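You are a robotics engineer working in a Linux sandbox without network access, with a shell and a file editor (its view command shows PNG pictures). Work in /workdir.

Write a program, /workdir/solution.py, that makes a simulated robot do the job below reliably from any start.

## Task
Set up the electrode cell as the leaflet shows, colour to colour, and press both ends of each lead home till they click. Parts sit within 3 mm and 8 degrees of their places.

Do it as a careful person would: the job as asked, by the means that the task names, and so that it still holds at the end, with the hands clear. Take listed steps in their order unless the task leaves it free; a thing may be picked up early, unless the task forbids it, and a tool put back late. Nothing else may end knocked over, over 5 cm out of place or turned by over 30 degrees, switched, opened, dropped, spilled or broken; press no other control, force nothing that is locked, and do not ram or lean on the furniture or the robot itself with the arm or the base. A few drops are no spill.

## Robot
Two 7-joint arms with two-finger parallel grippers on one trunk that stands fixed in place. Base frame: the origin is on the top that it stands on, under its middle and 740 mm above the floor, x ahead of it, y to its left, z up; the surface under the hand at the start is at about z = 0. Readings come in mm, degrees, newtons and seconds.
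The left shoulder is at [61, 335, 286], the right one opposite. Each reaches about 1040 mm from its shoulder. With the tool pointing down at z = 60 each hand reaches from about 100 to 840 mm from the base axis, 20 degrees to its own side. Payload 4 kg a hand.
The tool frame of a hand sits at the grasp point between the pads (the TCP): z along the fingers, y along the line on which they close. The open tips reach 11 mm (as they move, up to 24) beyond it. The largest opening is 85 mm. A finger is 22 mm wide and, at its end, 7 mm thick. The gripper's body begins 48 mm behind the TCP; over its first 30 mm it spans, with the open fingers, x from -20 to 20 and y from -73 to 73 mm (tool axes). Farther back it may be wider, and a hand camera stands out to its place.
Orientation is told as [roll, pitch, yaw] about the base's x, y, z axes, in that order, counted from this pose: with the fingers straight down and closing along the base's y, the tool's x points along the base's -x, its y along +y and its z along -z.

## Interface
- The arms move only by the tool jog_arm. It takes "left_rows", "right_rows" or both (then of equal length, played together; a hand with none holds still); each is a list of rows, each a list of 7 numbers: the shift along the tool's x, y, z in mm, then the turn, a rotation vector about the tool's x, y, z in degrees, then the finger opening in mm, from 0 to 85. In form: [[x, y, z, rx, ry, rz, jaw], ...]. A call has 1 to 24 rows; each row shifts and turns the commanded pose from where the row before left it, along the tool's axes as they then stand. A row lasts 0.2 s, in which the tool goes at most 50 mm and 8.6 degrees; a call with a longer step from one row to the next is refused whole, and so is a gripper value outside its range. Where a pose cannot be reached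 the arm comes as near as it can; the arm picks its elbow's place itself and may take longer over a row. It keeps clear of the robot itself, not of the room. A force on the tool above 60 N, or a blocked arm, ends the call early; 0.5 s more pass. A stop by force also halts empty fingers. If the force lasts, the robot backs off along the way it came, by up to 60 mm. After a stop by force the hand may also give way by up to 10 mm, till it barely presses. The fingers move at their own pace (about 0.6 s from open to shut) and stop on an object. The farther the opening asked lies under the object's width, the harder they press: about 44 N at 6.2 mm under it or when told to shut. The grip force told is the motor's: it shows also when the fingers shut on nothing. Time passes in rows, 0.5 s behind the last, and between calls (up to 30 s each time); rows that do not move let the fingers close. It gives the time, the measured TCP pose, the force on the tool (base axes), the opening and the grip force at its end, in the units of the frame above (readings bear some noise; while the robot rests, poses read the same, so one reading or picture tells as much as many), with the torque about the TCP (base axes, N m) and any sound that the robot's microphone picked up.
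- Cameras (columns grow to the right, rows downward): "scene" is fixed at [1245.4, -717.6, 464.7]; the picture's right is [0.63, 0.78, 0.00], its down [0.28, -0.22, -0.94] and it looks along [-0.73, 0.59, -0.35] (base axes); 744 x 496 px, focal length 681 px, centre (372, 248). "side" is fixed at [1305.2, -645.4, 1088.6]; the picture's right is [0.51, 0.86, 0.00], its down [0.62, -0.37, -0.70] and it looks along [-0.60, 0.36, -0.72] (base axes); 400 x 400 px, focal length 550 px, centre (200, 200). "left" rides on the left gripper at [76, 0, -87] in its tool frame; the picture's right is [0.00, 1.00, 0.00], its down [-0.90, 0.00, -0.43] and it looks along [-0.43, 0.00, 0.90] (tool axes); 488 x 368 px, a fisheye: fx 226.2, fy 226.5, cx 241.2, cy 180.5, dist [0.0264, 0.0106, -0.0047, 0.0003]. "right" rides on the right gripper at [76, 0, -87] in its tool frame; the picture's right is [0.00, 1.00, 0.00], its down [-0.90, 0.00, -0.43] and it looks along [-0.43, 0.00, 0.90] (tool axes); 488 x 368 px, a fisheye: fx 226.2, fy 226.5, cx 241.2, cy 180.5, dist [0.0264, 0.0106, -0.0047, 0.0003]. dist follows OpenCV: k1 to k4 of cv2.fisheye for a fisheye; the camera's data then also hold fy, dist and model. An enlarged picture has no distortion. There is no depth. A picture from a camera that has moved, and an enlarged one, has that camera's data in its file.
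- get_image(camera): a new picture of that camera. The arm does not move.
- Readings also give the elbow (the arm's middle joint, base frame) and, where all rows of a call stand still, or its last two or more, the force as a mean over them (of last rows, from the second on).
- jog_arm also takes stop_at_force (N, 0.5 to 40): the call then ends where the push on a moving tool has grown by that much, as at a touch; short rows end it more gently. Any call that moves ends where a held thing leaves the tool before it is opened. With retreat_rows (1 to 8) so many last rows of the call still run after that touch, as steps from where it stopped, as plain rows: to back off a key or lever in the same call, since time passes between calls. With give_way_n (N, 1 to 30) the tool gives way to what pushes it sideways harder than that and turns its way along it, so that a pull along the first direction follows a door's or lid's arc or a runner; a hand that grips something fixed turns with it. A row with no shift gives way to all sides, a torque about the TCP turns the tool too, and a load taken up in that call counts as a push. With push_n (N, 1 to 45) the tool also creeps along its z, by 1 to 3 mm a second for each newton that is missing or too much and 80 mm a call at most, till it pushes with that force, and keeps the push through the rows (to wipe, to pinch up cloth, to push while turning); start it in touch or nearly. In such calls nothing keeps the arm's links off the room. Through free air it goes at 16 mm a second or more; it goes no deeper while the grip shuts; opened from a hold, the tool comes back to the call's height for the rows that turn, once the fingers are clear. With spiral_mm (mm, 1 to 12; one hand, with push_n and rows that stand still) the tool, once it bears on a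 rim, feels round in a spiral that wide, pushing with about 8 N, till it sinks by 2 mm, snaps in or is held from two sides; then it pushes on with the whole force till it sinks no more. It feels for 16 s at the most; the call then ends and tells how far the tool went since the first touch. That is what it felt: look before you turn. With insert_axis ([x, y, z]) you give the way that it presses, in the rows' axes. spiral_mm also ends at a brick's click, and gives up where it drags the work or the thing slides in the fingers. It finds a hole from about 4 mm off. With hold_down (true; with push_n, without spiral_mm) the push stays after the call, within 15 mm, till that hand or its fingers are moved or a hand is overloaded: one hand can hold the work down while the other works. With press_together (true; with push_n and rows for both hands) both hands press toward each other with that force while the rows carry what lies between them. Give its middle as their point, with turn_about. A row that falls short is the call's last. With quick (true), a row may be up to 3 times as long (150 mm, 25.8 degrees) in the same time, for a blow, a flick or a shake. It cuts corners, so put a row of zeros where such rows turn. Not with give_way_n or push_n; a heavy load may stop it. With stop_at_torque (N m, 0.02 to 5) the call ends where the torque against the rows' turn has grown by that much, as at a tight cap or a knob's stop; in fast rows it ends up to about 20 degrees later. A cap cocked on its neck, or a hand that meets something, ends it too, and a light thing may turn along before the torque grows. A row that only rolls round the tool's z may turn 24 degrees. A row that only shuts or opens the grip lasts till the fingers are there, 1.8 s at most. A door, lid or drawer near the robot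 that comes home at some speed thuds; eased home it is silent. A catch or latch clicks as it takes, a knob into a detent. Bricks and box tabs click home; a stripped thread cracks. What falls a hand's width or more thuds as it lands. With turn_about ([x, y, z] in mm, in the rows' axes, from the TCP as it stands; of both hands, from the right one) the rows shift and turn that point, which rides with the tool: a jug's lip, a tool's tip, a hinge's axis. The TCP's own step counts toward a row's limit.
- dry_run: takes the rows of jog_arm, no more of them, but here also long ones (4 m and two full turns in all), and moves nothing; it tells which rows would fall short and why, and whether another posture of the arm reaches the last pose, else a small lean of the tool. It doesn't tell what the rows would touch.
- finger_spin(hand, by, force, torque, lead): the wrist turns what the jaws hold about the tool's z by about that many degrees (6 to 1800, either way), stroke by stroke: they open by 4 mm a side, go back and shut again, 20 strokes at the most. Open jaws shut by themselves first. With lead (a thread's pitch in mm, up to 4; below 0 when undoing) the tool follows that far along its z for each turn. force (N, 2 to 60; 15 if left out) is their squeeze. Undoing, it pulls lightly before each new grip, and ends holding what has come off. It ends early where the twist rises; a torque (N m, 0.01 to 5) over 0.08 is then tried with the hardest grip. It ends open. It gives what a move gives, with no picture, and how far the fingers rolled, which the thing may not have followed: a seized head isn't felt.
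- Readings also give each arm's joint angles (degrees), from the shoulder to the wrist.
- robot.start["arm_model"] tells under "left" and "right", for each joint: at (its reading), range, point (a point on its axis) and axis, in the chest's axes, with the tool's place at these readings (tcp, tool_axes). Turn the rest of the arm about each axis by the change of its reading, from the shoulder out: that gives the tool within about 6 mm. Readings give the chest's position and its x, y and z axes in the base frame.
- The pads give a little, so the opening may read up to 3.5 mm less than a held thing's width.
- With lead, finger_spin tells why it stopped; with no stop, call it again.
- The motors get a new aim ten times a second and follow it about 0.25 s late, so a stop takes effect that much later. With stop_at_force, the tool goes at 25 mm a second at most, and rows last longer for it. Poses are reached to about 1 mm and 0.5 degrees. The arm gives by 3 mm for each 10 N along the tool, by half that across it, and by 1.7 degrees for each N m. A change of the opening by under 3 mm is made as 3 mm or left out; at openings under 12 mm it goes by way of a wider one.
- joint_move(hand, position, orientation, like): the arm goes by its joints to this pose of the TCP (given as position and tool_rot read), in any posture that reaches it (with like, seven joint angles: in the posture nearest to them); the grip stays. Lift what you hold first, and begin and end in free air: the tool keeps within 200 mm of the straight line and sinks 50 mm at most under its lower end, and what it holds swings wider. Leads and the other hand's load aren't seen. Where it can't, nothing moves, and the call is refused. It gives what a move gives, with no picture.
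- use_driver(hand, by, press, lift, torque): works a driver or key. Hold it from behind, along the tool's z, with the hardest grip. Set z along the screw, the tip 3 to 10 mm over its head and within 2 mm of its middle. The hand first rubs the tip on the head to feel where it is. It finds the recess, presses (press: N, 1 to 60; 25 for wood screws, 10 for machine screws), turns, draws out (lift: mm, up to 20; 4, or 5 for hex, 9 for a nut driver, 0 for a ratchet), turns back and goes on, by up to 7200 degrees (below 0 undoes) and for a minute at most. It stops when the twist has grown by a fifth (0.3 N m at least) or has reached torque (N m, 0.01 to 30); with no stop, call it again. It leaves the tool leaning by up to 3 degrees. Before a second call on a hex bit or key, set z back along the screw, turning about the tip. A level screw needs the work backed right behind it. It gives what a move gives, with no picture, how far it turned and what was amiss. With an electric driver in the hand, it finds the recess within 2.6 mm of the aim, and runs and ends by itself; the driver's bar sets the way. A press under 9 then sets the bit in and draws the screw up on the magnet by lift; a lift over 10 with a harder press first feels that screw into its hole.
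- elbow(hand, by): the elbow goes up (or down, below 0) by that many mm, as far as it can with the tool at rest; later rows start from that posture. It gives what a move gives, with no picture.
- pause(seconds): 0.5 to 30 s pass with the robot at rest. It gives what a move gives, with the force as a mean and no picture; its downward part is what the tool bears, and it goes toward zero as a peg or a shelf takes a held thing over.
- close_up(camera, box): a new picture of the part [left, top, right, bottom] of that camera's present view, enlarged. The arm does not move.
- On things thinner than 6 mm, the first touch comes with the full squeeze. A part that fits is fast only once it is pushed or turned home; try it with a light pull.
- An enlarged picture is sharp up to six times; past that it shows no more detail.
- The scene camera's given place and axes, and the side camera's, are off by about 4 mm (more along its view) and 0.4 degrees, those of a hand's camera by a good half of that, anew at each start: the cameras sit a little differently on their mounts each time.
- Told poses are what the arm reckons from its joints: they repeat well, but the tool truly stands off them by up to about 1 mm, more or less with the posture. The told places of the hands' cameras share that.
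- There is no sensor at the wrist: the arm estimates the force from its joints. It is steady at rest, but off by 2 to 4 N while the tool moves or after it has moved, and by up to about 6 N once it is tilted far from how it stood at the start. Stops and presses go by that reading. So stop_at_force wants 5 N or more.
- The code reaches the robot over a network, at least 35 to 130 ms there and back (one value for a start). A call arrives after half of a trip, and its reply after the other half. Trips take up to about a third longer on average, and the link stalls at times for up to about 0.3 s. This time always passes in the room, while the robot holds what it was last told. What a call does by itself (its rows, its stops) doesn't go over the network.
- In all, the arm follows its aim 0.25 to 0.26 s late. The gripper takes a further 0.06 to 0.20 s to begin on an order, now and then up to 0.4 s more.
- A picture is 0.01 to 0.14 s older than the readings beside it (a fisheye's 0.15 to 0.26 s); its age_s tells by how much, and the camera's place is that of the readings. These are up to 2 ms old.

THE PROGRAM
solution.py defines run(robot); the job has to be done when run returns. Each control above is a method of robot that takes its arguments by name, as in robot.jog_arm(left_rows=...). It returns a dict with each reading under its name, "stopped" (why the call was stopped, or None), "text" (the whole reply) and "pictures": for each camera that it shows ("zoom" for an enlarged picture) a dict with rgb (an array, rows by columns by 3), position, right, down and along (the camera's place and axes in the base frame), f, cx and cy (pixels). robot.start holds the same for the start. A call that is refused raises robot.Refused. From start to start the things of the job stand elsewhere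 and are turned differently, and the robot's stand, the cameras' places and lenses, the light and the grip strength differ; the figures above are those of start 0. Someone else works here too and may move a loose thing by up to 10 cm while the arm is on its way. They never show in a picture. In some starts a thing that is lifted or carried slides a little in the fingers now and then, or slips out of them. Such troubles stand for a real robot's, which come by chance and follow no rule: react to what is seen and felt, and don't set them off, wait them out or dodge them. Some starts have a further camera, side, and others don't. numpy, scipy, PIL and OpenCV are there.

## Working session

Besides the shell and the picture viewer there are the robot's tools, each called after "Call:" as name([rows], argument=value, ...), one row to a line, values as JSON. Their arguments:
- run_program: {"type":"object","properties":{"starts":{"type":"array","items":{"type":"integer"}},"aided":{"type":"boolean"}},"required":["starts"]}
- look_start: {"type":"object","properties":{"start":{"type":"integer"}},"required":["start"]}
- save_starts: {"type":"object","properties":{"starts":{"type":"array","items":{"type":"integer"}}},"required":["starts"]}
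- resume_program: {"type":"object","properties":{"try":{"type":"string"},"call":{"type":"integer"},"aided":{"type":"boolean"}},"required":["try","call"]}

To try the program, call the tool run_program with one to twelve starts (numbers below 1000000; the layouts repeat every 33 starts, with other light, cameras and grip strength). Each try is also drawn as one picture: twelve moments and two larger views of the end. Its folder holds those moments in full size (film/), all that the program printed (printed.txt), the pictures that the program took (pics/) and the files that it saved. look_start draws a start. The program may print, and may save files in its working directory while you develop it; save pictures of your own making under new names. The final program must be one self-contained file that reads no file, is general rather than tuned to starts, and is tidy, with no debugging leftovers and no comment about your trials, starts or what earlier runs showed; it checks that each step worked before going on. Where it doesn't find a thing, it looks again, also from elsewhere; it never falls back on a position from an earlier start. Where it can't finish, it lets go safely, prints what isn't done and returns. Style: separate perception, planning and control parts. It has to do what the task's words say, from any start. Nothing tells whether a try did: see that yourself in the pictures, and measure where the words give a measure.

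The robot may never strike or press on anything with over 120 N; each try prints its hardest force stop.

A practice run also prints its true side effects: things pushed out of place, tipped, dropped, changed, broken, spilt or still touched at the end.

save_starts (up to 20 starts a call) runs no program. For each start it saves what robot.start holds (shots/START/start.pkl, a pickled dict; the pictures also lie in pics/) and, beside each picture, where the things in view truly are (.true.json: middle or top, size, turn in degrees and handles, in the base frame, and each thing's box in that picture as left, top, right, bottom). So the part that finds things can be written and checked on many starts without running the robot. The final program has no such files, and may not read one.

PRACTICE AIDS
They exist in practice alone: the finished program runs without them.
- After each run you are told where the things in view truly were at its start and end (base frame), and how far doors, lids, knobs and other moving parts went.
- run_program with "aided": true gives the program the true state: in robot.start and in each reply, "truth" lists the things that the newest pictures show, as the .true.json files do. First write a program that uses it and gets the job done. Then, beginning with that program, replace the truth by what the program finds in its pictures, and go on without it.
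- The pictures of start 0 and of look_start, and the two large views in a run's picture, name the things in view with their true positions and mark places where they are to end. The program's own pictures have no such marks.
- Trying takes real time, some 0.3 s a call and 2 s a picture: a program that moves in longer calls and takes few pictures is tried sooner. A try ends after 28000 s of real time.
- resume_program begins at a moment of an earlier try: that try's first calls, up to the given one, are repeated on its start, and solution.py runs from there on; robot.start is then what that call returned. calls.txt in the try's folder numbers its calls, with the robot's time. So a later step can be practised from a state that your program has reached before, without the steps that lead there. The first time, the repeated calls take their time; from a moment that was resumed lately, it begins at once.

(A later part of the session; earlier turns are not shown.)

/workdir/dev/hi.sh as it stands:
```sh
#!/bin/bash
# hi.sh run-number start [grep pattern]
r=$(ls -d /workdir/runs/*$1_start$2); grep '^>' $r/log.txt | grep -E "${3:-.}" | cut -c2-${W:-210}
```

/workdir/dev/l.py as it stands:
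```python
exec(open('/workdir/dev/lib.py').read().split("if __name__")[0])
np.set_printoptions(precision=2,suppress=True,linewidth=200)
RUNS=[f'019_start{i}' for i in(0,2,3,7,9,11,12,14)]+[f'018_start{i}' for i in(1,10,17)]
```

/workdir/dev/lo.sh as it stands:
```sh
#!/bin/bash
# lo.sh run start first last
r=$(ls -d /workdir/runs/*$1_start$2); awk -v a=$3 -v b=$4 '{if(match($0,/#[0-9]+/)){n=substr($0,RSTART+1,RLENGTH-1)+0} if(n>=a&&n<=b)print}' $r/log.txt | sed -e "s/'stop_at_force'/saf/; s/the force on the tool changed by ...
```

```bash
cd /workdir && sed -n 280,301p src/c_things.py; sed -n 1,46p src/g_observer.py; cat src/f_hand.py
```

```text
        """Where in the views a thing may be, as (pose, share of its outline seen), best first."""
        kind, found = self.kinds[name], []
        others = [other for other in self.poses if other != name]
        screens = Obstacles(self.fixed + self.solids(other for other in others if other in self.seated
                                                     or other == "leaflet" or "electrode" in other and name != "holder"))
        supports = Obstacles(self.solids(other for other in others if other in ("potentiostat", "holder")))
        for rest in kind.rests:
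            marks = [(*spot, view) for view in views for spot in spots(view, rest.look, rest.height, rest.radius, rest.inner, area)]
            tried = 0
            for _, place, view in sorted(marks, key=lambda mark: -mark[0]):
                ray = np.linspace(place, view.eye, 200)
                if tried == most or screens.distance(ray[6:], 5).min() < 2:
                    continue
                inside = np.flatnonzero(supports.distance(ray - rest.height * Z + Z, 5) < 0) if rest.height < 30 else []
                if len(inside) and supports.distance(ray, 5).min() < 0:         # it lies on top of something
                    place = ray[inside[-1]]
                guesses = pose(place - rest.height * Z, turn(Z, np.arange(rest.turns) * 360 / rest.turns)) @ rest.attitude
                found.append(best_fit(kind.model, [view], guesses, rest.spread, rest.reach))
                tried += 1
        found.sort(key=lambda one: -one[1])
        return [(T, share) for i, (T, share) in enumerate(found)
                if all(norm(origin(T) - origin(better)) > 12 for better, _ in found[:i])]


FINE = (3.0, 2.2, 1.6, 1.2, 1.0)        # how far from an outline its edge is sought, in each round of a close fit
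IN_PADS = (1.5, 0.5, 0.7, 0.4, 2, 1)    # how far a part may be from where it was gripped


class Sighting:
    """Pictures of a held end of a lead and its seat, each moved so that it shows the seat where that is believed to be."""

    def __init__(self, scene, name, part, fingers):
        sort, host = sort_of(name), SEATS[name][0]
        self.host_model = [RINGS[colour_of(name)]] if sort == "plug" else KINDS[host].model
        self.host_pose, self.target = scene.poses[host], carry(scene.seat(name), (HANDLING[sort].mouth + 14) * Z)
        self.marks = carry(part, KINDS[name].model[0][0]), carry(self.host_pose, self.host_model[0][0])
        self.screen, self.body = fingers + scene.solids(scene.seated - {host}), placed(part, KINDS[name].solids)
        self.views = []

    def add(self, view):
        """Use a view if it shows both; tells how far it was moved."""
        view.screen = self.screen + self.body
        found, share = fit(self.host_model, [view], self.host_pose, (3, 3, 3, 0.01, 0.01, 0.01), (7.0, 5.0, 4.0, *FINE), count=80)
        view.screen = self.screen
        if share < 0.4 or view.shows(self.marks[0]).mean() < 0.3:
            return np.zeros(3)
        view.move(origin(self.host_pose - found))
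        self.views.append(view)
        return origin(self.host_pose - found)

    def likeness(self, ways):
        """How nearly the least like of the views runs along each of these ways."""
        return np.min([abs(ways @ unit(view.eye - self.target)) for view in self.views] or [np.zeros(len(ways))], 0)

    def is_crossed(self):
        return bool(self.views) and self.likeness(unit([view.eye - self.target for view in self.views])).min() < 0.8

    def dislike(self, ways):
        """How little a further view from each of these ways would add."""
        eyes = self.target + 270 * ways[:, None]
        return 6 * self.likeness(ways) ** 2 + 8 * sum(Obstacles(self.screen).hides(m + 0 * eyes, eyes).mean(1) for m in self.marks)


class Observer:
    """Takes a hand's camera where it is needed, and keeps the scene up to date."""

    TILES = ((520, 140), (180, 140), (860, 140), (700, -110))       # ahead, and toward the open side



# ======================================================================================
# Control
# ======================================================================================

class Link:
    """The robot, with its newest reply and readings, and a count of the clicks that it heard."""

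    def __init__(self, robot):
        self.robot, self.reply, self.readings, self.clicks = robot, robot.start, dict(robot.start), 0

    def call(self, control, **arguments):
        try:
            self.reply = getattr(self.robot, control)(**arguments)
        except self.robot.Refused as refusal:
            raise Trouble(f"{control} was refused: {refusal}") from None
        self.readings.update(self.reply)
        self.clicks += bool(re.search(r"heard:.*(snap|click)", self.reply["text"]))
        return self.reply

    def colour_cast(self, camera):
        return colour_cast(self.call("get_image", camera=camera)["pictures"][camera]["rgb"])

    def close_up(self, camera, place, radius):
        """An enlarged picture of a ball round a place, which is given in the camera's frame."""
        lens = self.robot.start["pictures"][camera]
        half, size = lens["f"] * np.arctan(radius / norm(place)), np.array(lens["rgb"].shape[1::-1])
        spot = np.clip(project(place, *optics(lens)), min(half, 60), size - min(half, 60))
        corners = np.r_[np.maximum(spot - half, 0), np.minimum(spot + half, size)]
        return self.call("close_up", camera=camera, box=[int(round(c)) for c in corners])["pictures"]["zoom"]


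class SceneCamera:
    """The fixed camera, which sees from the side what a hand's camera sees from above."""

    def __init__(self, link):
        self.link, self.told = link, camera_pose(link.robot.start["pictures"]["scene"])
        self.correction, self.cast = np.eye(4), link.colour_cast("scene")

    def picture(self, target, radius):
        picture = self.link.close_up("scene", carry(invert(self.correction @ self.told), target), radius)
        return View(picture, self.correction, self.cast)


class Hand:
    """One arm with its gripper and camera."""

    def __init__(self, link, name):
        start = link.robot.start
        self.link, self.name = link, name
        self.arm = Arm(start["arm_model"][name], pose(start["chest position"], np.array(start["chest axes"]).T))
        self.correction = np.eye(4)     # from the camera's told place to its true one
        self.cast = np.ones(3)
        self.aim = self.pose            # the commanded pose
        self.jaw = min(self.opening, 85.0)
        self.load = None                # spheres round what is held

    def reading(self, what):
        return self.link.readings[f"{self.name}_{what}"]

    @property
    def pose(self):
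        R = Rotation.from_euler("xyz", self.reading("tool_rot"), degrees=True).as_matrix()
        return pose(self.reading("position"), R @ DOWN)

    @property
    def joints(self):
        return np.radians(self.reading("joint angles"))

    @property
    def opening(self):
        return self.reading("opening")

    @property
    def force(self):
        return np.array(self.reading("force"))

    def spheres(self):
        return hand_spheres(self.opening, self.load)

    def solids(self):
        """This arm as an obstacle for the other."""
        tool, points, _ = self.arm.forward(self.joints)
        limbs = [post(a - 50 * unit(b - a), b + 50 * unit(b - a), 60) for a, b in (points[[1, 3]], points[[3, 5]])]
        return limbs + placed(tool, [post(-360 * Z, -100 * Z, 60), box([-62, 106], [-28, 28], [-140, -75]),
                                     box([-22, 22], [-76, 76], [-110, 25])])

    def jog(self, rows, **options):
        rows = [[float(v) for v in row] + [float(self.jaw)] for row in rows]
        return self.link.call("jog_arm", **{f"{self.name}_rows": rows}, **options)

    def follow(self, path, **options):
        """Go through these poses; tells whether the arm got to the last one."""
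        for first in range(0, len(path), 24):
            poses = np.array([self.aim, *path[first:first + 24]])
            steps = invert(poses[:-1]) @ poses[1:]
            reply = self.jog(np.c_[origin(steps), rotvec(steps[:, :3, :3])], **options)
            if reply["stopped"] or "out of reach" in reply["text"]:
                self.aim = self.pose
                if "on the row's line" in reply["text"]:
                    line = np.concatenate([straight(a, b, 0.2) for a, b in zip(poses, poses[1:])])
                    nearest, way = line[norm(origin(line - self.pose)).argmin()], unit(origin(poses[-1] - poses[0]))
                    self.aim = shifted(nearest, way * (origin(self.pose - nearest) @ way))
                return False
            self.aim = poses[-1]
        return True

    def go(self, goal, step=45.0, **options):
        return self.follow(straight(self.aim, goal, step), **options)

    def feel(self, goal, step=2.5, force=6.0):
        """Go slowly till the tool touches something; tells whether it got there untouched."""
        return self.go(goal, step, stop_at_force=force)

    def line_up(self, goal, way, distances):
        """Come along a line to these distances before a goal. The arm lags behind its aim, steadily
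        while it keeps its way: gives the aim that takes the tool to the goal."""
        aim = goal
        for distance in distances:
            if not self.feel(shifted(aim, -distance * way), 5):
                raise Trouble("something is in the hand's way")
            aim = self.aim @ invert(self.pose) @ goal
        return aim

    def seek(self, way):
        """Feel round, pressing lightly, for the hole whose rim the load bears on."""
        self.jog(np.zeros((2, 6)), push_n=8, spiral_mm=4, insert_axis=(way @ self.pose[:3, :3]).tolist())
        self.aim = self.pose

    def press(self, goal, way, idle, limit, step=2.0):
        """Push on step by step till it clicks, or the force has grown from the idle one by the limit,
        or the tool is at the goal. Tells whether the limit was reached."""
        clicks = self.link.clicks
        for _ in range(40):
            push = (idle - self.force) @ way
            if self.link.clicks > clicks or push > limit or origin(self.pose - goal) @ way > 0:
                break
            sideways = self.force - idle + way * push
            self.go(shifted(self.aim, step * way + unit(sideways) * np.clip(norm(sideways) / 8 - 0.4, 0, 0.8)))
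        return push > limit

    def hold_down(self, force):
        self.jog(np.zeros((2, 6)), push_n=force, hold_down=True)
        self.aim = self.pose

    def ease(self, way):
        """Take back the part of the aim that only presses along this way."""
        self.go(shifted(self.aim, way * min(origin(self.pose - self.aim) @ way, 0)))

    def rest(self, seconds=0.5):
        self.link.call("pause", seconds=seconds)

    def grip(self, jaw):
        self.jaw = float(np.clip(jaw, 0, 85))
        self.jog([np.zeros(6)])

    def joint_move(self, goal, posture):
        angles = Rotation.from_matrix(goal[:3, :3] @ DOWN).as_euler("xyz", degrees=True)
        reply = self.link.call("joint_move", hand=self.name, position=origin(goal).tolist(),
                               orientation=angles.tolist(), like=np.degrees(posture).tolist())
        arrived = not reply["stopped"] and max(gap(self.pose, goal)) < 6
        self.aim = goal if arrived else self.pose
        return arrived

    def travel(self, world, stations, posture, cruise=0.0):
        """Go clear of everything to the first of the stations; tells whether there was a way."""
        if max(gap(self.aim, self.pose)) > 2.5:
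            self.aim = self.pose
        for _ in range(3):
            start = self.aim
            for legs in plan_route(self.arm, world, self.spheres(), start, self.joints, stations, posture, cruise):
                try:
                    if all(self.follow(T) if like is None else self.joint_move(T, like) for T, like in legs):
                        return True
                except Trouble:
                    pass
                if self.link.reply["stopped"]:
                    raise Trouble("the arm was stopped on its way")
                if gap(start, self.aim)[0] > 0:
                    break
            else:
                if not self.get_free(world):
                    break
        return False

    def get_free(self, world):
        """Leave a tight place, or a strained posture; tells whether the hand went anywhere."""
        if world.room(self.aim, self.spheres()) < 12:
            return self.feel(shifted(self.aim, 60 * Z), 5, 10)
        escape = plan_escape(self.arm, world, self.spheres(), self.joints)
        with suppress(Trouble):
            return escape is not None and self.joint_move(*escape)
        return False

    def view(self, picture):
        return View(picture, self.pose @ self.correction @ invert(self.pose), self.cast)

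    def picture(self, target, radius):
        """An enlarged picture of a ball round the target."""
        self.rest()
        return self.view(self.link.close_up(self.name, carry(invert(self.pose @ CAMERA), target), radius))
```

```bash
cd /workdir && W=200 dev/hi.sh 042 10 | tail -75
```

```text
      ends ['red connector'] {'green connector'} [12, 105, 189]
 #1163 inspect_end red connector = True [ 561.4 -296.7    5.4]z[0.52, -0.83, 0.2]y5.4 d[0.5 1.1 0. ] true#1163 [579, -321, 9] y34 t86 
 #1163 plan_install red connector = Plan(9.9 tilt 60 G[-18.7   7.5   7.1] to [ 570.4 -131.7  148.1]z[-0.0, -0.01, 1.0]y135.6) 
      share 0.35
  #1167 refine red connector = True [ 562.5 -296.4    5.4]z[0.53, -0.82, 0.2]y5.6 d[ 1.   0.3 -0. ] true#1167 [579, -321, 9] y34 t86 
 #1172 take red connector  
      share 0.06
      share 0.11
      share 0.04
      share 0.01
      share 0.09
      share 0.26
  #1186 sight red connector = [ 4.3 -0.1 20.9]z[0.87, -0.0, -0.5]y-38.9 
   sight moved [-0.5 -0.1 -0.1] 0deg err [ 2.8 -6.3] true tilt 9 believed 1
     press [ 0.4 -0.2  0. ] 6.3:0 6.3:2 6.2:5 5.9:7
     press [0.2 0.1 0. ] 6.3:0 6.2:1 6.1:5 6.2:6
     press [0.5 0.3 0. ] 6.2:0 6.3:2 6.2:5 6.2:6
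     press [ 0.1 -0.7 -0. ] 4.9:0 2.7:-2 1.6:-2 -0.1:-2
     press [-0.1 -0.9 -0. ] 11.2:-2 8.9:-1 6.7:-1 5.5:-1 3.5:-1 1.5:-1 -0.7:-1
  #1229 let_go red connector  [ 571.6 -134.   143.3]z[-0.01, -0.0, 1.0]y135.7  true#1229 [577, -150, 103] y127 t44 
 #1229 insert red connector = False 
 #1230 park   
 #1239 check red connector = False [ 571.6 -134.   143.3]z[-0.01, -0.0, 1.0]y135.7  true#1239 [577, -150, 103] y127 t44 
#1239 attempt red connector TROUBLE the red connector isn't in its seat true#1239 [577, -150, 103] y127 t44
 #1248 check red connector = False [ 571.6 -134.   143.3]z[-0.01, -0.0, 1.0]y135.7  true#1248 [577, -150, 103] y127 t44 
      ends ['red connector'] {'green connector'} [247, 219, 386]
      ends ['red connector'] {'green connector'} [221, 294, 358]
 #1267 inspect_end red connector = True [ 578.4 -151.4  101.6]z[0.69, 0.04, 0.72]y126.4 d[  6.8 -17.4 -41.7] true#1267 [577, -150, 103] y127 t44 cpu5
 #1267 plan_install red connector = Plan(inf) 
 #1267 plan_fetch red connector = Plan(inf) 
 #1270 inspect_cord red connector = z[113, 105, 90, 75, 61, 50, 50, 49, 49, 48, 48] e[2, 9, 9, 1, 1, 9, 2, 9, 9, 9, 9] [ 578.4 -151.4  101.6]z[0.69, 0.04, 0.72]y126.4  true#1270 [577, -150, 103] y127
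 #1270 plan_hoist red connector = Hoist(inf) 
#1270 attempt red connector TROUBLE the hand can't get at the red connector true#1270 [577, -150, 103] y127 t44
 #1279 check red connector = False [ 578.4 -151.4  101.6]z[0.69, 0.04, 0.72]y126.4  true#1279 [577, -150, 103] y127 t44 
      ends ['red connector'] {'green connector'} [203, 359, 368]
 #1288 inspect_end red connector = True [ 578.4 -151.6  100.9]z[0.68, 0.01, 0.74]y129.0 d[ 0.  -0.1 -0.7] true#1288 [577, -150, 103] y127 t44 
 #1288 plan_install red connector = Plan(inf) 
 #1288 plan_fetch red connector = Plan(inf) 
 #1294 inspect_cord red connector = z[113, 124, 127, 112, 99, 84, 69, 61, 56, 52, 48] e[1, 1, 2, 1, 1, 1, 1, 2, 4, 3, 4] [ 578.4 -151.6  100.9]z[0.68, 0.01, 0.74]y129.0  true#1294 [577, -150, 103] y1
 #1294 plan_hoist red connector = Hoist(4.1 at [ 575.5 -167.7  136. ] hang 76 to [ 561.1 -332.8  100.5]) cpu3
 #1305 hoist red connector TROUBLE the fingers don't hold the cable true#1305 [577, -150, 103] y126 t44
#1305 attempt red connector TROUBLE the fingers don't hold the cable true#1305 [577, -150, 103] y126 t44
 #1314 check red connector = False [ 578.4 -151.6  100.9]z[0.68, 0.01, 0.74]y129.0  true#1314 [577, -150, 103] y126 t44 
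      ends ['red connector'] {'green connector'} [215, 246, 405]
 #1323 inspect_end red connector = True [ 578.5 -151.4  101.3]z[0.7, -0.0, 0.72]y124.9 d[0.  0.2 0.3] true#1323 [577, -150, 103] y126 t44 
 #1323 plan_install red connector = Plan(inf) 
 #1323 plan_fetch red connector = Plan(inf) 
 #1326 inspect_cord red connector = z[113, 110, 95, 83, 69, 53, 48, 51, 61, 75, 89] e[1, 1, 1, 1, 2, 1, 9, 3, 2, 1, 1] [ 578.5 -151.4  101.3]z[0.7, -0.0, 0.72]y124.9  true#1326 [577, -150, 103] y126 
 #1326 plan_hoist red connector = Hoist(inf) 
#1326 attempt red connector TROUBLE the hand can't get at the red connector true#1326 [577, -150, 103] y126 t44
 #1335 check red connector = False [ 578.5 -151.4  101.3]z[0.7, -0.0, 0.72]y124.9  true#1335 [577, -150, 103] y126 t44 
      ends ['red connector'] {'green connector'} [205, 314, 399]
 #1344 inspect_end red connector = True [ 559.1 -150.2   81.3]z[0.68, 0.03, 0.73]y47.3 d[-19.4   1.1 -20. ] true#1344 [577, -150, 103] y126 t44 
 #1344 plan_install red connector = Plan(inf) 
 #1344 plan_fetch red connector = Plan(inf) 
 #1350 inspect_cord red connector = z[75, 63, 52, 48, 50, 50, 49, 46, 43, 40, 38] e[1, 1, 1, 2, 9, 9, 9, 9, 9, 9, 9] [ 559.1 -150.2   81.3]z[0.68, 0.03, 0.73]y47.3  true#1350 [577, -150, 103] y126 t4
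 #1350 plan_hoist red connector = Hoist(inf) 
#1350 attempt red connector TROUBLE the hand can't get at the red connector true#1350 [577, -150, 103] y126 t44
 #1359 check red connector = False [ 559.1 -150.2   81.3]z[0.68, 0.03, 0.73]y47.3  true#1359 [577, -150, 103] y126 t44 
      ends ['red connector'] {'green connector'} [202, 286, 374]
 #1368 inspect_end red connector = True [ 578.3 -151.7  101.6]z[0.7, 0.03, 0.71]y128.2 d[19.2 -1.5 20.3] true#1368 [577, -150, 103] y126 t44 
 #1368 plan_install red connector = Plan(inf) 
 #1368 plan_fetch red connector = Plan(inf) 
 #1374 inspect_cord red connector = z[113, 105, 90, 76, 61, 48, 50, 54, 65, 77, 88] e[1, 1, 9, 1, 1, 1, 9, 9, 9, 9, 9] [ 578.3 -151.7  101.6]z[0.7, 0.03, 0.71]y128.2  true#1374 [577, -150, 103] y126 
 #1374 plan_hoist red connector = Hoist(inf) 
#1374 attempt red connector TROUBLE the hand can't get at the red connector true#1374 [577, -150, 103] y126 t44
 #1383 check red connector = False [ 578.3 -151.7  101.6]z[0.7, 0.03, 0.71]y128.2  true#1383 [577, -150, 103] y126 t44 
      ends ['red connector'] {'green connector'} [278, 351, 395]
 #1392 inspect_end red connector = True [ 578.1 -151.8  101.2]z[0.71, 0.01, 0.71]y123.1 d[-0.2 -0.1 -0.4] true#1392 [577, -150, 103] y126 t44 
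 #1392 plan_install red connector = Plan(inf) 
 #1392 plan_fetch red connector = Plan(inf) 
 #1395 inspect_cord red connector = z[112, 110, 100, 87, 73, 57, 47, 48, 47, 43, 38] e[1, 1, 1, 2, 3, 2, 3, 9, 9, 9, 9] [ 578.1 -151.8  101.2]z[0.71, 0.01, 0.71]y123.1  true#1395 [577, -150, 103] y12
 #1395 plan_hoist red connector = Hoist(inf) 
#1395 attempt red connector TROUBLE the hand can't get at the red connector true#1395 [577, -150, 103] y126 t44
 end cpu 180 clock 2124.8
```

```bash
cd /workdir && W=190 dev/hi.sh 042 10 'check|TROUBLE|press_home|insert|hoist |fetch ' | sed -n 1,200p | awk '/connector|plug/' | head -60
```

```text
 #259 plan_fetch blue connector = Plan(7.8 tilt 120 G[  1.3  20.5 -14.4] to [ 621.1 -331.5    7.5]z[-0.21, -0.98, 0.0]y-11.9) 
 #277 fetch blue connector  
 #286 plan_fetch blue connector = Plan(7.8 tilt 75 G[ 0.  21.2 -6.8] to [ 561.1 -331.6    7.5]z[0.02, -1.0, 0.0]y1.0) 
 #326 insert blue connector = True 
 #330 check blue connector = True [ 568.4 -103.5  147.4]z[-0.01, -0.0, 1.0]y90.9 d[-2.   0.3 -0.6] true#330 [568, -102, 148] y100 t2 
 #340 plan_fetch red connector = Plan(9.7 tilt -75 G[-2.4 20.9 -4.9] to [ 680.9 -256.4    7.5]z[-0.91, -0.41, 0.0]y-65.7) 
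 #378 insert red connector = True 
 #382 check red connector = True [ 569.9 -130.8  147.8]z[-0.02, -0.01, 1.0]y-159.3 d[-0.2 -0.7 -0.1] true#382 [566, -132, 148] y-170 t2 
 #392 plan_fetch green connector = Plan(11.2 tilt 140 G[ 2.1 20.9 -2.4] to [ 741.1 -331.2    7.5]z[-0.68, 0.73, 0.0]y-136.8) 
 #410 fetch green connector  
 #420 plan_fetch green connector = Plan(11.2 tilt -75 G[ 0.7 21.  -6.9] to [ 741.1 -331.2    7.5]z[-0.62, 0.79, 0.0]y-142.0) 
 #466 insert green connector = True 
 #473 check green connector = True [ 540.8 -133.4  147.7]z[-0.02, -0.03, 1.0]y151.0 d[-3.1 -3.9  2.9] true#473 [537, -131, 153] y165 t7 
 #498 plan_fetch green plug = Plan(4.4 tilt -90 G[  9.1 -18.8  -0.9] to [ 740.9 -297.5    6. ]z[-0.3, 0.95, 0.0]y17.7) 
 #517 fetch green plug  
 #572 insert green plug = True 
 #575 check green plug = True [ 658.4 -191.9   48.6]z[0.0, -1.0, 0.0]y0.1 d[-0.9  0.1  1. ] true#575 [658, -189, 48] y-180 t90 
 #630 insert red plug = True 
 #633 check red plug = True [ 700.3 -191.5   48.5]z[0.01, -1.0, 0.0]y0.8 d[-0.7  0.2 -0.1] true#633 [700, -189, 48] y1 t91 
 #691 insert blue plug = True 
 #694 check blue plug = True [ 742.3 -191.7   48.7]z[-0.0, -1.0, -0.0]y-0.2 d[-1.  -0.4  0.4] true#694 [742, -189, 48] y-180 t90 
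#697 check blue connector = True [ 570.1 -104.3  147.9]z[-0.01, -0.03, 1.0]y90.8 d[1.5 0.4 0.2] true#697 [573, -104, 148] y21 t0 
#706 check green connector = False [ 541.  -134.5  147.9]z[-0.02, -0.03, 1.0]y150.9  true#706 [539, -134, 162] y-176 t6 
 #715 check green connector = False [ 541.  -134.5  147.9]z[-0.02, -0.03, 1.0]y150.9  true#715 [539, -134, 162] y-176 t6 
 #724 plan_fetch green connector = Plan(inf) 
 #730 plan_hoist green connector = Hoist(2.4 at [ 513.6 -133.8  179.1] hang 52 to [ 561.1 -332.8   76.5]) 
 #744 hoist green connector  
 #756 plan_fetch green connector = Plan(9.5 tilt -90 G[ 18.5   4.1 -10.5] to [ 621.1 -332.7    7.5]z[-0.41, 0.91, 0.0]y-155.5) 
 #774 fetch green connector  
 #783 plan_fetch green connector = Plan(6.9 tilt -90 G[-22.1  -4.9  -0.5] to [ 621.1 -332.7    7.5]z[-0.18, -0.98, 0.0]y169.8) 
 #801 fetch green connector  
 #844 insert green connector = False 
 #854 check green connector = False [ 543.8 -131.8  144.5]z[-0.0, -0.01, 1.0]y-59.4  true#854 [543, -215, 11] y-95 t92 
#854 attempt green connector TROUBLE the green connector isn't in its seat true#854 [543, -215, 11] y-95 t92
 #863 check green connector = False [ 543.8 -131.8  144.5]z[-0.0, -0.01, 1.0]y-59.4  true#863 [543, -215, 11] y-95 t92 
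 #881 plan_fetch green connector = Plan(10.9 tilt -60 G[-17.4  12.    9.7] to [ 621.1 -332.7    7.5]z[-0.98, 0.19, 0.0]y-101.2) 
  #889 take green connector TROUBLE something is under the fingers true#889 [548, -205, 10] y-80 t87
 #889 fetch green connector TROUBLE something is under the fingers true#889 [548, -205, 10] y-80 t87
#889 attempt green connector TROUBLE something is under the fingers true#889 [548, -205, 10] y-80 t87
 #898 check green connector = False [ 541.1 -212.2    8.2]z[-0.98, 0.18, 0.01]y-101.1  true#898 [548, -205, 10] y-80 t87 
 #907 plan_fetch green connector = Plan(11.5 tilt -90 G[-9.3 19.1 15.5] to [ 621.1 -332.7    7.5]z[-0.98, -0.21, 0.0]y-78.0) 
 #925 fetch green connector  
 #934 plan_fetch green connector = Plan(11.7 tilt -103 G[ 20.1 -13.7   2.4] to [ 621.1 -332.7    7.5]z[0.98, 0.18, 0.0]y-79.6) 
 #952 fetch green connector  
 #961 plan_fetch green connector = Plan(7.0 tilt 90 G[-21.2  -2.8  -0.3] to [ 561.1 -332.8    7.5]z[-0.03, -1.0, 0.0]y178.2) 
 #979 fetch green connector  
 #1034 insert green connector = False cpu6
 #1040 check green connector = True [ 542.3 -129.   147.4]z[-0.0, 0.01, 1.0]y110.4 d[-1.6  2.1  3.5] true#1040 [540, -127, 148] y126 t1 
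 #1069 press_home green connector = True 
 #1072 check green connector = True [ 542.7 -128.9  147.3]z[-0.02, 0.03, 1.0]y110.4 d[ 0.4  0.1 -0.1] true#1072 [541, -127, 147] y123 t1 
#1081 check red connector = False [ 570.1 -132.   148. ]z[-0.02, -0.01, 1.0]y-159.3  true#1081 [646, -271, 9] y60 t88 
 #1090 check red connector = False [ 570.1 -132.   148. ]z[-0.02, -0.01, 1.0]y-159.3  true#1090 [646, -271, 9] y60 t88 
 #1108 plan_fetch red connector = Plan(5.6 tilt 75 G[-23.    4.6   1.8] to [ 561.  -297.8    7.5]z[0.56, -0.83, 0.0]y33.8) 
 #1127 fetch red connector  
 #1136 plan_fetch red connector = Plan(3.1 tilt -105 G[21.   3.2 -8.2] to [ 561.  -297.8    7.5]z[0.48, -0.88, 0.0]y28.9) 
 #1154 fetch red connector  
 #1229 insert red connector = False 
 #1239 check red connector = False [ 571.6 -134.   143.3]z[-0.01, -0.0, 1.0]y135.7  true#1239 [577, -150, 103] y127 t44 
#1239 attempt red connector TROUBLE the red connector isn't in its seat true#1239 [577, -150, 103] y127 t44
 #1248 check red connector = False [ 571.6 -134.   143.3]z[-0.01, -0.0, 1.0]y135.7  true#1248 [577, -150, 103] y127 t44 
```

```bash
cd /workdir && cat dev/tr.py | head -30; python3 dev/tr.py 042_start10 420 720 gc,ge,l 2>&1 | head -60; W=200 dev/lo.sh 042 10 440 473 | head -70
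```

```text
import pickle,glob,sys
# tr.py RUN_START first last names(short, comma)  : truth changes over time
r,s=sys.argv[1].split('_'); a,b=int(sys.argv[2]),int(sys.argv[3]); last={}
for f in sorted(glob.glob(f'/workdir/runs/{r}_start{s}/v/v*.pkl')):
    n=int(f.split('/')[-1][1:5])
    if not a<=n<=b: continue
    t=pickle.load(open(f,'rb'))['truth']; out=[]
    for k in t:
        sh=''.join(w[0] for w in k.split())
        if len(sys.argv)>4 and sh not in sys.argv[4].split(','): continue
        c=[int(x) for x in t[k]['centre']]
        if k not in last or max(abs(x-y) for x,y in zip(c,last[k]))>4: out.append(f"{sh}{c}t{t[k]['tilt']}".replace(' ','')); last[k]=c
    if out: print(f.split('/')[-1][1:24],*out)
  #442 t703.0 l14 [559.4, 23.1, 249.2] [58, -11, 164] F [-1.4, 2.2, 0.5] o 85.2  
>      share 0.58
>      share 0.62
>  #444 sight green connector = [13.6  0.8 17. ]z[0.89, 0.0, -0.45]y-90.8 
>   sight moved [1.  0.8 0.3] 4deg err [-0.8 -0.6] true tilt 3 believed 3
  #445 t705.6 r2 [532.4, -149.3, 164.7] [0, 64, -122] F [0.1, -0.1, 0.0] o 14.8  
  #446 t706.3 r1 [533.0, -149.0, 160.6] [0, 64, -122] F [-0.2, -0.4, 1.8] o 14.8 {saf: 6.0} 
  #447 t707.1 r1 [532.0, -148.7, 156.9] [0, 64, -122] F [0.8, -0.7, 4.9] o 14.8 {saf: 6.0} 
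  #448 t707.8 r1 [531.5, -148.1, 154.7] [-1, 64, -122] F [-1.1, -2.2, 7.1] o 14.8  
  #449 t708.6 r1 [531.2, -147.9, 154.3] [-1, 64, -121] F [-0.8, -2.4, 8.3] o 14.8  
  #450 t709.3 r1 [530.9, -147.4, 153.5] [0, 64, -121] F [-1.0, -2.6, 10.0] o 14.8  
  #451 t710.1 r1 [531.5, -148.0, 151.8] [-1, 64, -122] F [-0.6, -1.6, 8.2] o 14.8  
  #452 t710.8 r1 [531.8, -147.5, 150.9] [-1, 64, -122] F [-1.2, -1.6, 9.9] o 14.8  
  #453 t711.6 r1 [531.5, -147.1, 150.3] [0, 65, -121] F [-1.6, -1.6, 11.3] o 14.8  
  #454 t712.4 r1 [531.5, -146.9, 149.2] [0, 65, -121] F [-1.2, -1.0, 12.6] o 14.8  
>     press [-0.6  0.3  0. ] 4.6:0 4.2:1 3.4:3 1.7:1 0.8:3 0.2:4 -0.9:5
  #455 t713.1 r1 [531.4, -146.9, 148.0] [0, 65, -121] F [-1.4, -1.2, 14.5] o 14.8  
  #456 t713.9 r1 [531.9, -146.9, 147.2] [0, 65, -121] F [-2.1, -2.0, 17.1] o 14.8  
  #457 t714.6 r1 [532.3, -146.9, 146.3] [0, 65, -121] F [-1.3, -3.5, 19.0] o 14.8  
  #458 t715.4 r1 [532.6, -147.0, 144.6] [0, 65, -121] F [-0.8, -3.3, 18.8] o 14.8  
  #459 t716.1 r1 [532.8, -146.8, 143.9] [0, 65, -120] F [-1.8, -3.7, 21.8] o 14.8  
  #460 t716.9 r1 [533.0, -146.7, 141.1] [0, 65, -121] F [-0.9, -3.4, 18.9] o 14.8  ['heard: snap']
>     press [-0.6  1.4  0. ] 10.4:5 9.2:7 8.4:10 7.5:12 5.8:12 5.1:15 2.3:12!
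  #462 t718.7 r1 [532.3, -147.3, 140.1] [-1, 64, -122] F [0.0, -1.3, 4.2] o 14.4  
  #463 t719.6 r1 [531.8, -147.3, 138.1] [-1, 64, -122] F [0.9, -1.8, 0.1] o 21.2  
  #464 t720.8 r3 [522.4, -163.1, 147.3] [-1, 64, -122] F [0.3, -0.6, -1.7] o 21.2  
  #465 t721.7 r1 [509.4, -186.7, 159.8] [-1, 64, -122] F [0.3, -0.6, -0.5] o 21.2  
  #466 t722.9 r1 [509.0, -186.3, 159.7] [-1, 64, -122] F [0.1, -1.4, -0.2] o 45.2  
>  #466 let_go green connector  [ 543.9 -129.5  144.8]z[0.0, -0.01, 1.0]y151.0  true#466 [537, -131, 153] y165 t7 
> #466 insert green connector = True 
  #467 t725.8 l11 [300.0, 270.1, 499.6] [0, 0, -180] F [-1.1, 0.8, 0.4] o 85.2  
> #467 park   
  #468 t727.2 r3 [509.4, -186.6, 202.2] [-1, 64, -122] F [0.4, -1.4, -1.1] o 45.2  
  #469 t729.7 joint r0 [586.3, -244.8, 86.4] [19, 15, -104] F [-0.1, 1.2, -1.0] o 45.2  
  #470 t731.1 joint r0 [592.1, -245.3, 111.4] [21, 2, -101] F [0.8, -0.5, 0.6] o 45.2  
  #471 t733.4 joint r0 [520.4, -132.0, 250.8] [13, -10, -86] F [0.8, 0.0, -0.6] o 45.2  
> #473 check green connector = True [ 540.8 -133.4  147.7]z[-0.02, -0.03, 1.0]y151.0 d[-3.1 -3.9  2.9] true#473 [537, -131, 153] y165 t7 
>#473 attempt green connector  cpu14
```

```bash
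cd /workdir && python3 dev/tr.py 042_10 420 720 gc,ge,l,rc 2>&1 | head -40; ls runs/042_start10/v | sed -n 1,400p | awk -F'[v_-]' '{n=substr($2,1,4)+0; if(n>=440&&n<=480)print}'; cat dev/dbg.py
```

```text
0420_inspect_end-green- gc[555,-118,65]t0 ge[542,-132,106]t0 gc[737,-335,8]t90 rc[566,-132,148]t2 l[738,198,133]t0
0437_sight-green-connec gc[542,-130,173]t4
0473_check-green-connec gc[537,-131,153]t7
0520_inspect_end-green- ge[542,-132,112]t3
0575_check-green-plug.p gc[536,-133,159]t7
0694_check-blue-plug.pk ge[543,-132,119]t2
v0441_sight-green-connector.pkl
v0444_sight-green-connector.pkl
v0473_check-green-connector.pkl
v0476_survey-.pkl
v0479_survey-.pkl


# ---- dev harness ----
import pickle, builtins, time, os, functools, traceback
np.set_printoptions(precision=1,suppress=True,linewidth=200)
def log(*a):
    with open('log.txt','a') as f: builtins.print(*a,file=f)
T0=time.time(); LIMIT=[1600,75]
TAG=['']; COUNT=[0]; TRUTH={}; CLOCK=[0]
_call=Link.call
def call(self,control,**kw):
    if COUNT[0]>LIMIT[0] or time.time()-T0>LIMIT[1]*60: raise RuntimeError('dev limit')
    try: r=_call(self,control,**kw)
    except Trouble as e:
        log('> REFUSED',e)
        if control!='joint_move': raise RuntimeError(str(e))
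        raise
    COUNT[0]+=1; CLOCK[0]=r.get('clock',CLOCK[0])
    for t in r.get('truth',[]) or []: TRUTH[t['name']]=dict(t,n=COUNT[0])
    extra=[x[:150] for x in r['text'].split('\n') if x and not x.startswith(('left_','right_','chest','clock','right joints','left joints'))] if control not in('get_image','close_up') else []
    h=kw.get('hand') or ('left' if 'left_rows' in kw else 'right')
    if control in('jog_arm','joint_move'):
        opts={k:(np.round(v,2).tolist() if k=='insert_axis' else v) for k,v in kw.items() if k not in('left_rows','right_rows','hand','position','orientation','like')}
        log(f"  #{COUNT[0]} t{r['clock']} {control[:5]} {h[0]}{len(kw.get(h+'_rows',[]))}",r[h+'_position'],np.round(r[h+'_tool_rot']).astype(int).tolist(),'F',r[h+'_force'],'o',r[h+'_opening'],opts or '',extra or '')
    return r
Link.call=call
_view=Hand.view
def view(self,picture):
    v=_view(self,picture)
    n=f"v{COUNT[0]:04d}_{TAG[0].replace(' ','-')}"
    os.makedirs('v',exist_ok=True)
    pic={k:x for k,x in picture.items() if k!='rgb'}; pic['png']=cv2.imencode('.png',picture['rgb'][...,::-1],[cv2.IMWRITE_PNG_COMPRESSION,1])[1]
    pickle.dump(dict(pic=pic,hand=self.name,tool=self.pose,opening=self.opening,correction=self.correction,cast=self.cast,truth=dict(TRUTH),clock=CLOCK[0],
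        far=WORKER[0].observer.scene_camera.correction if WORKER else None,poses=dict(SCENE[0].poses) if SCENE else {},seated=set(SCENE[0].seated) if SCENE else set(),held=getattr(WORKER[0],'held',None) if WORKER else None),open('v/'+n+'.pkl','wb'))
    return v
Hand.view=view
SCENE=[]; WORKER=[]
_ji=Job.__init__
def ji(self,robot):
    os.makedirs('v',exist_ok=True); s={k:robot.start[k] for k in('arm_model','chest position','chest axes')}
    s['pictures']={k:{**p,'rgb':p['rgb'].shape} for k,p in robot.start['pictures'].items()}; pickle.dump(s,open('v/start.pk','wb'))
    _ji(self,robot); SCENE.append(self.scene); WORKER.append(self.worker)
    pickle.dump(s,open('v/start.pk','wb'))
    for t in robot.start.get('truth',[]): TRUTH[t['name']]=dict(t,n=0)
Job.__init__=ji
def scene_pic(link,target,radius,tag,cam='scene'):
    p=link.robot.start['pictures'][cam]; v=(target-p['position'])@frame(p['along'],p['right']); c=np.array([p['cx'],p['cy']])+p['f']*v[:2]/v[2]; h=p['f']*radius/v[2]
    r=link.call('close_up',camera=cam,box=[int(x) for x in (*np.maximum(c-h,0),*np.minimum(c+h,[744,496]))])['pictures']['zoom']
    pic={k:x for k,x in r.items() if k!='rgb'}; pic['png']=cv2.imencode('.png',r['rgb'][...,::-1])[1]; W=WORKER[0]
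    pickle.dump(dict(pic=pic,hand=cam,tool=W.hand.pose,opening=W.hand.opening,correction=np.eye(4),cast=np.ones(3),truth=dict(TRUTH),clock=CLOCK[0],poses=dict(SCENE[0].poses),seated=set(SCENE[0].seated),held=W.held),open(f'v/v{COUNT[0]:04d}_{tag}.pkl','wb'))
TN={'holder':'electrode holder','glass':'glass cell','magnet':'stirring magnet','lid':'cell lid','yellow electrode':'yellow gas tube'}
def tr(name):
    t=TRUTH.get(TN.get(name,name))
    return f"true#{t['n']} {np.array(t['centre']).astype(int).tolist()} y{t['yaw']:.0f} t{t['tilt']}" if t else ''
def fmt(x):
    if isinstance(x,np.ndarray) and x.shape!=(4,4): return str(x) if x.shape==(3,) else ''
    if isinstance(x,Cord): return 'z'+str(x.places[::4,2].round().astype(int).tolist())+' e'+str(np.minimum(x.errors[::4],9).round().astype(int).tolist())
    if isinstance(x,Hoist): return f'Hoist({x.cost:.1f}'+(')' if x.tool is None else f' at {origin(x.tool)} hang {x.hang:.0f} to {origin(x.touchdown)})')
    if isinstance(x,Plan): return f"Plan({x.cost:.1f})" if x.grasp is None else f"Plan({x.cost:.1f} tilt {np.degrees(np.arctan2(x.grasp[2,0],-x.grasp[2,2])):.0f} G{origin(x.grasp)} to {fmt(x.goal)})"
    if isinstance(x,np.ndarray) and x.shape==(4,4): return f"{origin(x)}z{np.round(axis(x,2),2).tolist()}y{np.degrees(np.arctan2(x[1,0],x[0,0])):.1f}"
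    if isinstance(x,(float,np.floating)): return f"{x:.2f}"
    if isinstance(x,list): return f'[{len(x)}]'
    if isinstance(x,tuple): return ' '.join(map(fmt,x))
    return str(x)[:60]
DEPTH=[0]
def trace(owner,fn,tag=True,pose_=True,pre=False):
    f=getattr(owner,fn) if owner else globals()[fn]
    def g(*a,**k):
        name=next((x for x in a if isinstance(x,str)),''); old=TAG[0]; P=SCENE[0].poses if SCENE else {}; was=P.get(name)
        if tag: TAG[0]=f"{fn}-{name}"
        if pre: log('>'+' '*DEPTH[0]+f"#{COUNT[0]} {fn} {name} ...")
        DEPTH[0]+=1; t=time.process_time()
        try: r=f(*a,**k)
        except Trouble as e:
            log('>'+' '*(DEPTH[0]-1)+f"#{COUNT[0]} {fn} {name} TROUBLE {e}",tr(name)); raise
        finally: DEPTH[0]-=1; TAG[0]=old
        now=P.get(name); t=time.process_time()-t
        log('>'+' '*DEPTH[0]+f"#{COUNT[0]} {fn} {name}",'' if r is None else '= '+fmt(r),*([fmt(now),f"d{origin(now)-origin(was)}" if was is not None and now is not was else '',tr(name)] if pose_ and now is not None else []),f'cpu{t:.0f}' if t>3 else '')
        return r
    setattr(owner,fn,g) if owner else globals().__setitem__(fn,g)
for fn in('inspect','inspect_end','inspect_cord','sight','align_scene_camera','refine','in_hand','survey','calibrate','check','find_sockets'):
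    if hasattr(Observer,fn): trace(Observer,fn)
for fn in('take','insert','let_go','put_down','drag','press_home','fetch','hoist','lay_out'):
    if hasattr(Worker,fn): trace(Worker,fn,pose_=fn=='let_go')
for fn in('attempt',):
    if hasattr(Job,fn): trace(Job,fn,pose_=False)
trace(Helper,'park',False,False); trace(Hand,'hold_down',False,False)
for fn in('plan_install','plan_fetch','plan_hoist','plan_nudge','find_leaflet'):
    if fn in globals(): trace(None,fn,False,False)
_sk=Observer.sketch
def sk(self,names,*a,**k):
    _sk(self,names,*a,**k)
    for n in names: log('> sketch',n,fmt(self.scene.poses.get(n)),tr(n))
Observer.sketch=sk
_fit=fit
def fit(*a,**k):
    r=_fit(*a,**k)
    if traceback.extract_stack(limit=2)[0].name not in('best_fit','<genexpr>','<listcomp>','calibrate'): log(f'>      share {r[1]:.2f}')
    return r
_lu=Hand.line_up
def lu(self,goal,way,d):
    a=_lu(self,goal,way,d); e=origin(self.pose-goal); GOAL[0]=goal; return a
Hand.line_up=lu
GOAL=[None]; CURVE=[]
_pr=Hand.press
def pr(self,goal,way,idle,*a):
    g=self.go; cur=[]
    def note(): F=self.force-idle; cur.append(f"{origin(goal-self.pose)@way:.1f}:{-F@way:.0f}"+(f"/{norm(F-way*(F@way)):.0f}" if norm(F-way*(F@way))>4 else '')+('!' if 'heard' in self.link.reply['text'] else ''))
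    def go(*a,**k): r=g(*a,**k); note(); return r
    note(); self.go=go; e=origin(self.pose-goal)
    try: r=_pr(self,goal,way,idle,*a)
    finally: del self.go
    log('>     press',e-way*(e@way),' '.join(cur[-9:])); return r
Hand.press=pr
_sp=SceneCamera.picture
def sp(self,target,radius):
    c=self.link.close_up; got=[]; self.link.close_up=lambda *a:(got.append(c(*a)),got[0])[1]
    try: v=_sp(self,target,radius)
    finally: del self.link.close_up
    r=got[0]; pic={k:x for k,x in r.items() if k!='rgb'}; pic['png']=cv2.imencode('.png',r['rgb'][...,::-1],[cv2.IMWRITE_PNG_COMPRESSION,1])[1]; W=WORKER[0]; t=W.hand.pose
    pickle.dump(dict(pic=pic,hand='scene',tool=t,opening=W.hand.opening,correction=invert(t)@self.correction@t,cast=self.cast,truth=dict(TRUTH),clock=CLOCK[0],poses=dict(SCENE[0].poses),seated=set(SCENE[0].seated),held=W.held),open(f"v/v{COUNT[0]:04d}_far{TAG[0].replace(' ','-')}.pkl",'wb'))
    return v
SceneCamera.picture=sp
_si=Observer.sight
def si(self,name,held,helper):
    r=_si(self,name,held,helper); t=TRUTH.get(name); h=TRUTH.get(SEATS[name][0]); P=self.hand.pose@r
    s=f">   sight moved {origin(r-held)} {gap(r,held)[1]:.0f}deg"
    if t and h and name in CONNECTORS:
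        e=origin(P-self.scene.seat(name))[:2]-(np.array(t['centre'])-3.5*heading(t['yaw'])-h['centre'])[:2]; s+=f" err {e} true tilt {t['tilt']} believed {angle(axis(P,2),Z):.0f}"
    log(s); return r
Observer.sight=si
_fe=Scene.find_ends
def fe(self,*a):
    r=_fe(self,*a); log('>      ends',r,self.doubtful or '',[len(x) for x in self.cables.values()]); return r
Scene.find_ends=fe
_ph=plan_install
def plan_install(arm,scene,name,_f=_ph):
    if sort_of(name) in TAILS: pickle.dump(({k:v for k,v in scene.__dict__.items() if k!='kinds'},name),open(f'v/plan{COUNT[0]}.pk','wb'))
    return _f(arm,scene,name)
_sk2=Hand.seek
def sk2(self,way):
    a=self.pose; _sk2(self,way); log(f'>     seek from {origin(GOAL[0]-a)@way:.1f} to {origin(GOAL[0]-self.pose)@way:.1f}',origin(self.pose-a))
Hand.seek=sk2
_cal=calibrate
def calibrate(series,h):
    c=_cal(series,h); log('> calib',origin(c@CAMERA)-origin(CAMERA),np.round(rotvec(c[:3,:3]),2).tolist(),*[np.array([carry(t@c@invert(t),s) for t,s in S]).round(1).tolist() for S in series]); return c
_tv=Hand.travel
def tv(self,world,stations,posture,cruise=0.0):
    r=_tv(self,world,stations,posture,cruise)
    if not r:
        log('>     no route',self.name,origin(self.aim),origin(stations[0]))
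        pickle.dump(dict(solids=world.solids,sp=self.spheres(),start=self.aim,q=self.joints,st=stations,po=posture,cruise=cruise,hand=self.name),open(f'v/route{COUNT[0]}.pk','wb'))
    return r
Hand.travel=tv
_run=run
def run(robot):
    try: _run(robot)
    except Exception as e: log('> EXC',repr(e),[f'{f.name}:{f.lineno}' for f in traceback.extract_tb(e.__traceback__)][-7:]); builtins.print('EXC',repr(e))
    log('> end cpu',round(time.process_time()),'clock',CLOCK[0])
```

```bash
cd /workdir && ls runs/042_start10/v | grep -E 'v0(473|575|69|70)'; RAW=1 python3 dev/ov.py 3 0.8 042_10:0473,0697,0700,0703,0706,0476
```

```text
v0473_check-green-connector.pkl
v0575_check-green-plug.pkl
v0694_check-blue-plug.pkl
v0697_check-blue-connector.pkl
v0700_check-green-connector.pkl
v0703_check-green-connector.pkl
v0706_check-green-connector.pkl
v0709_check-green-connector.pkl
```

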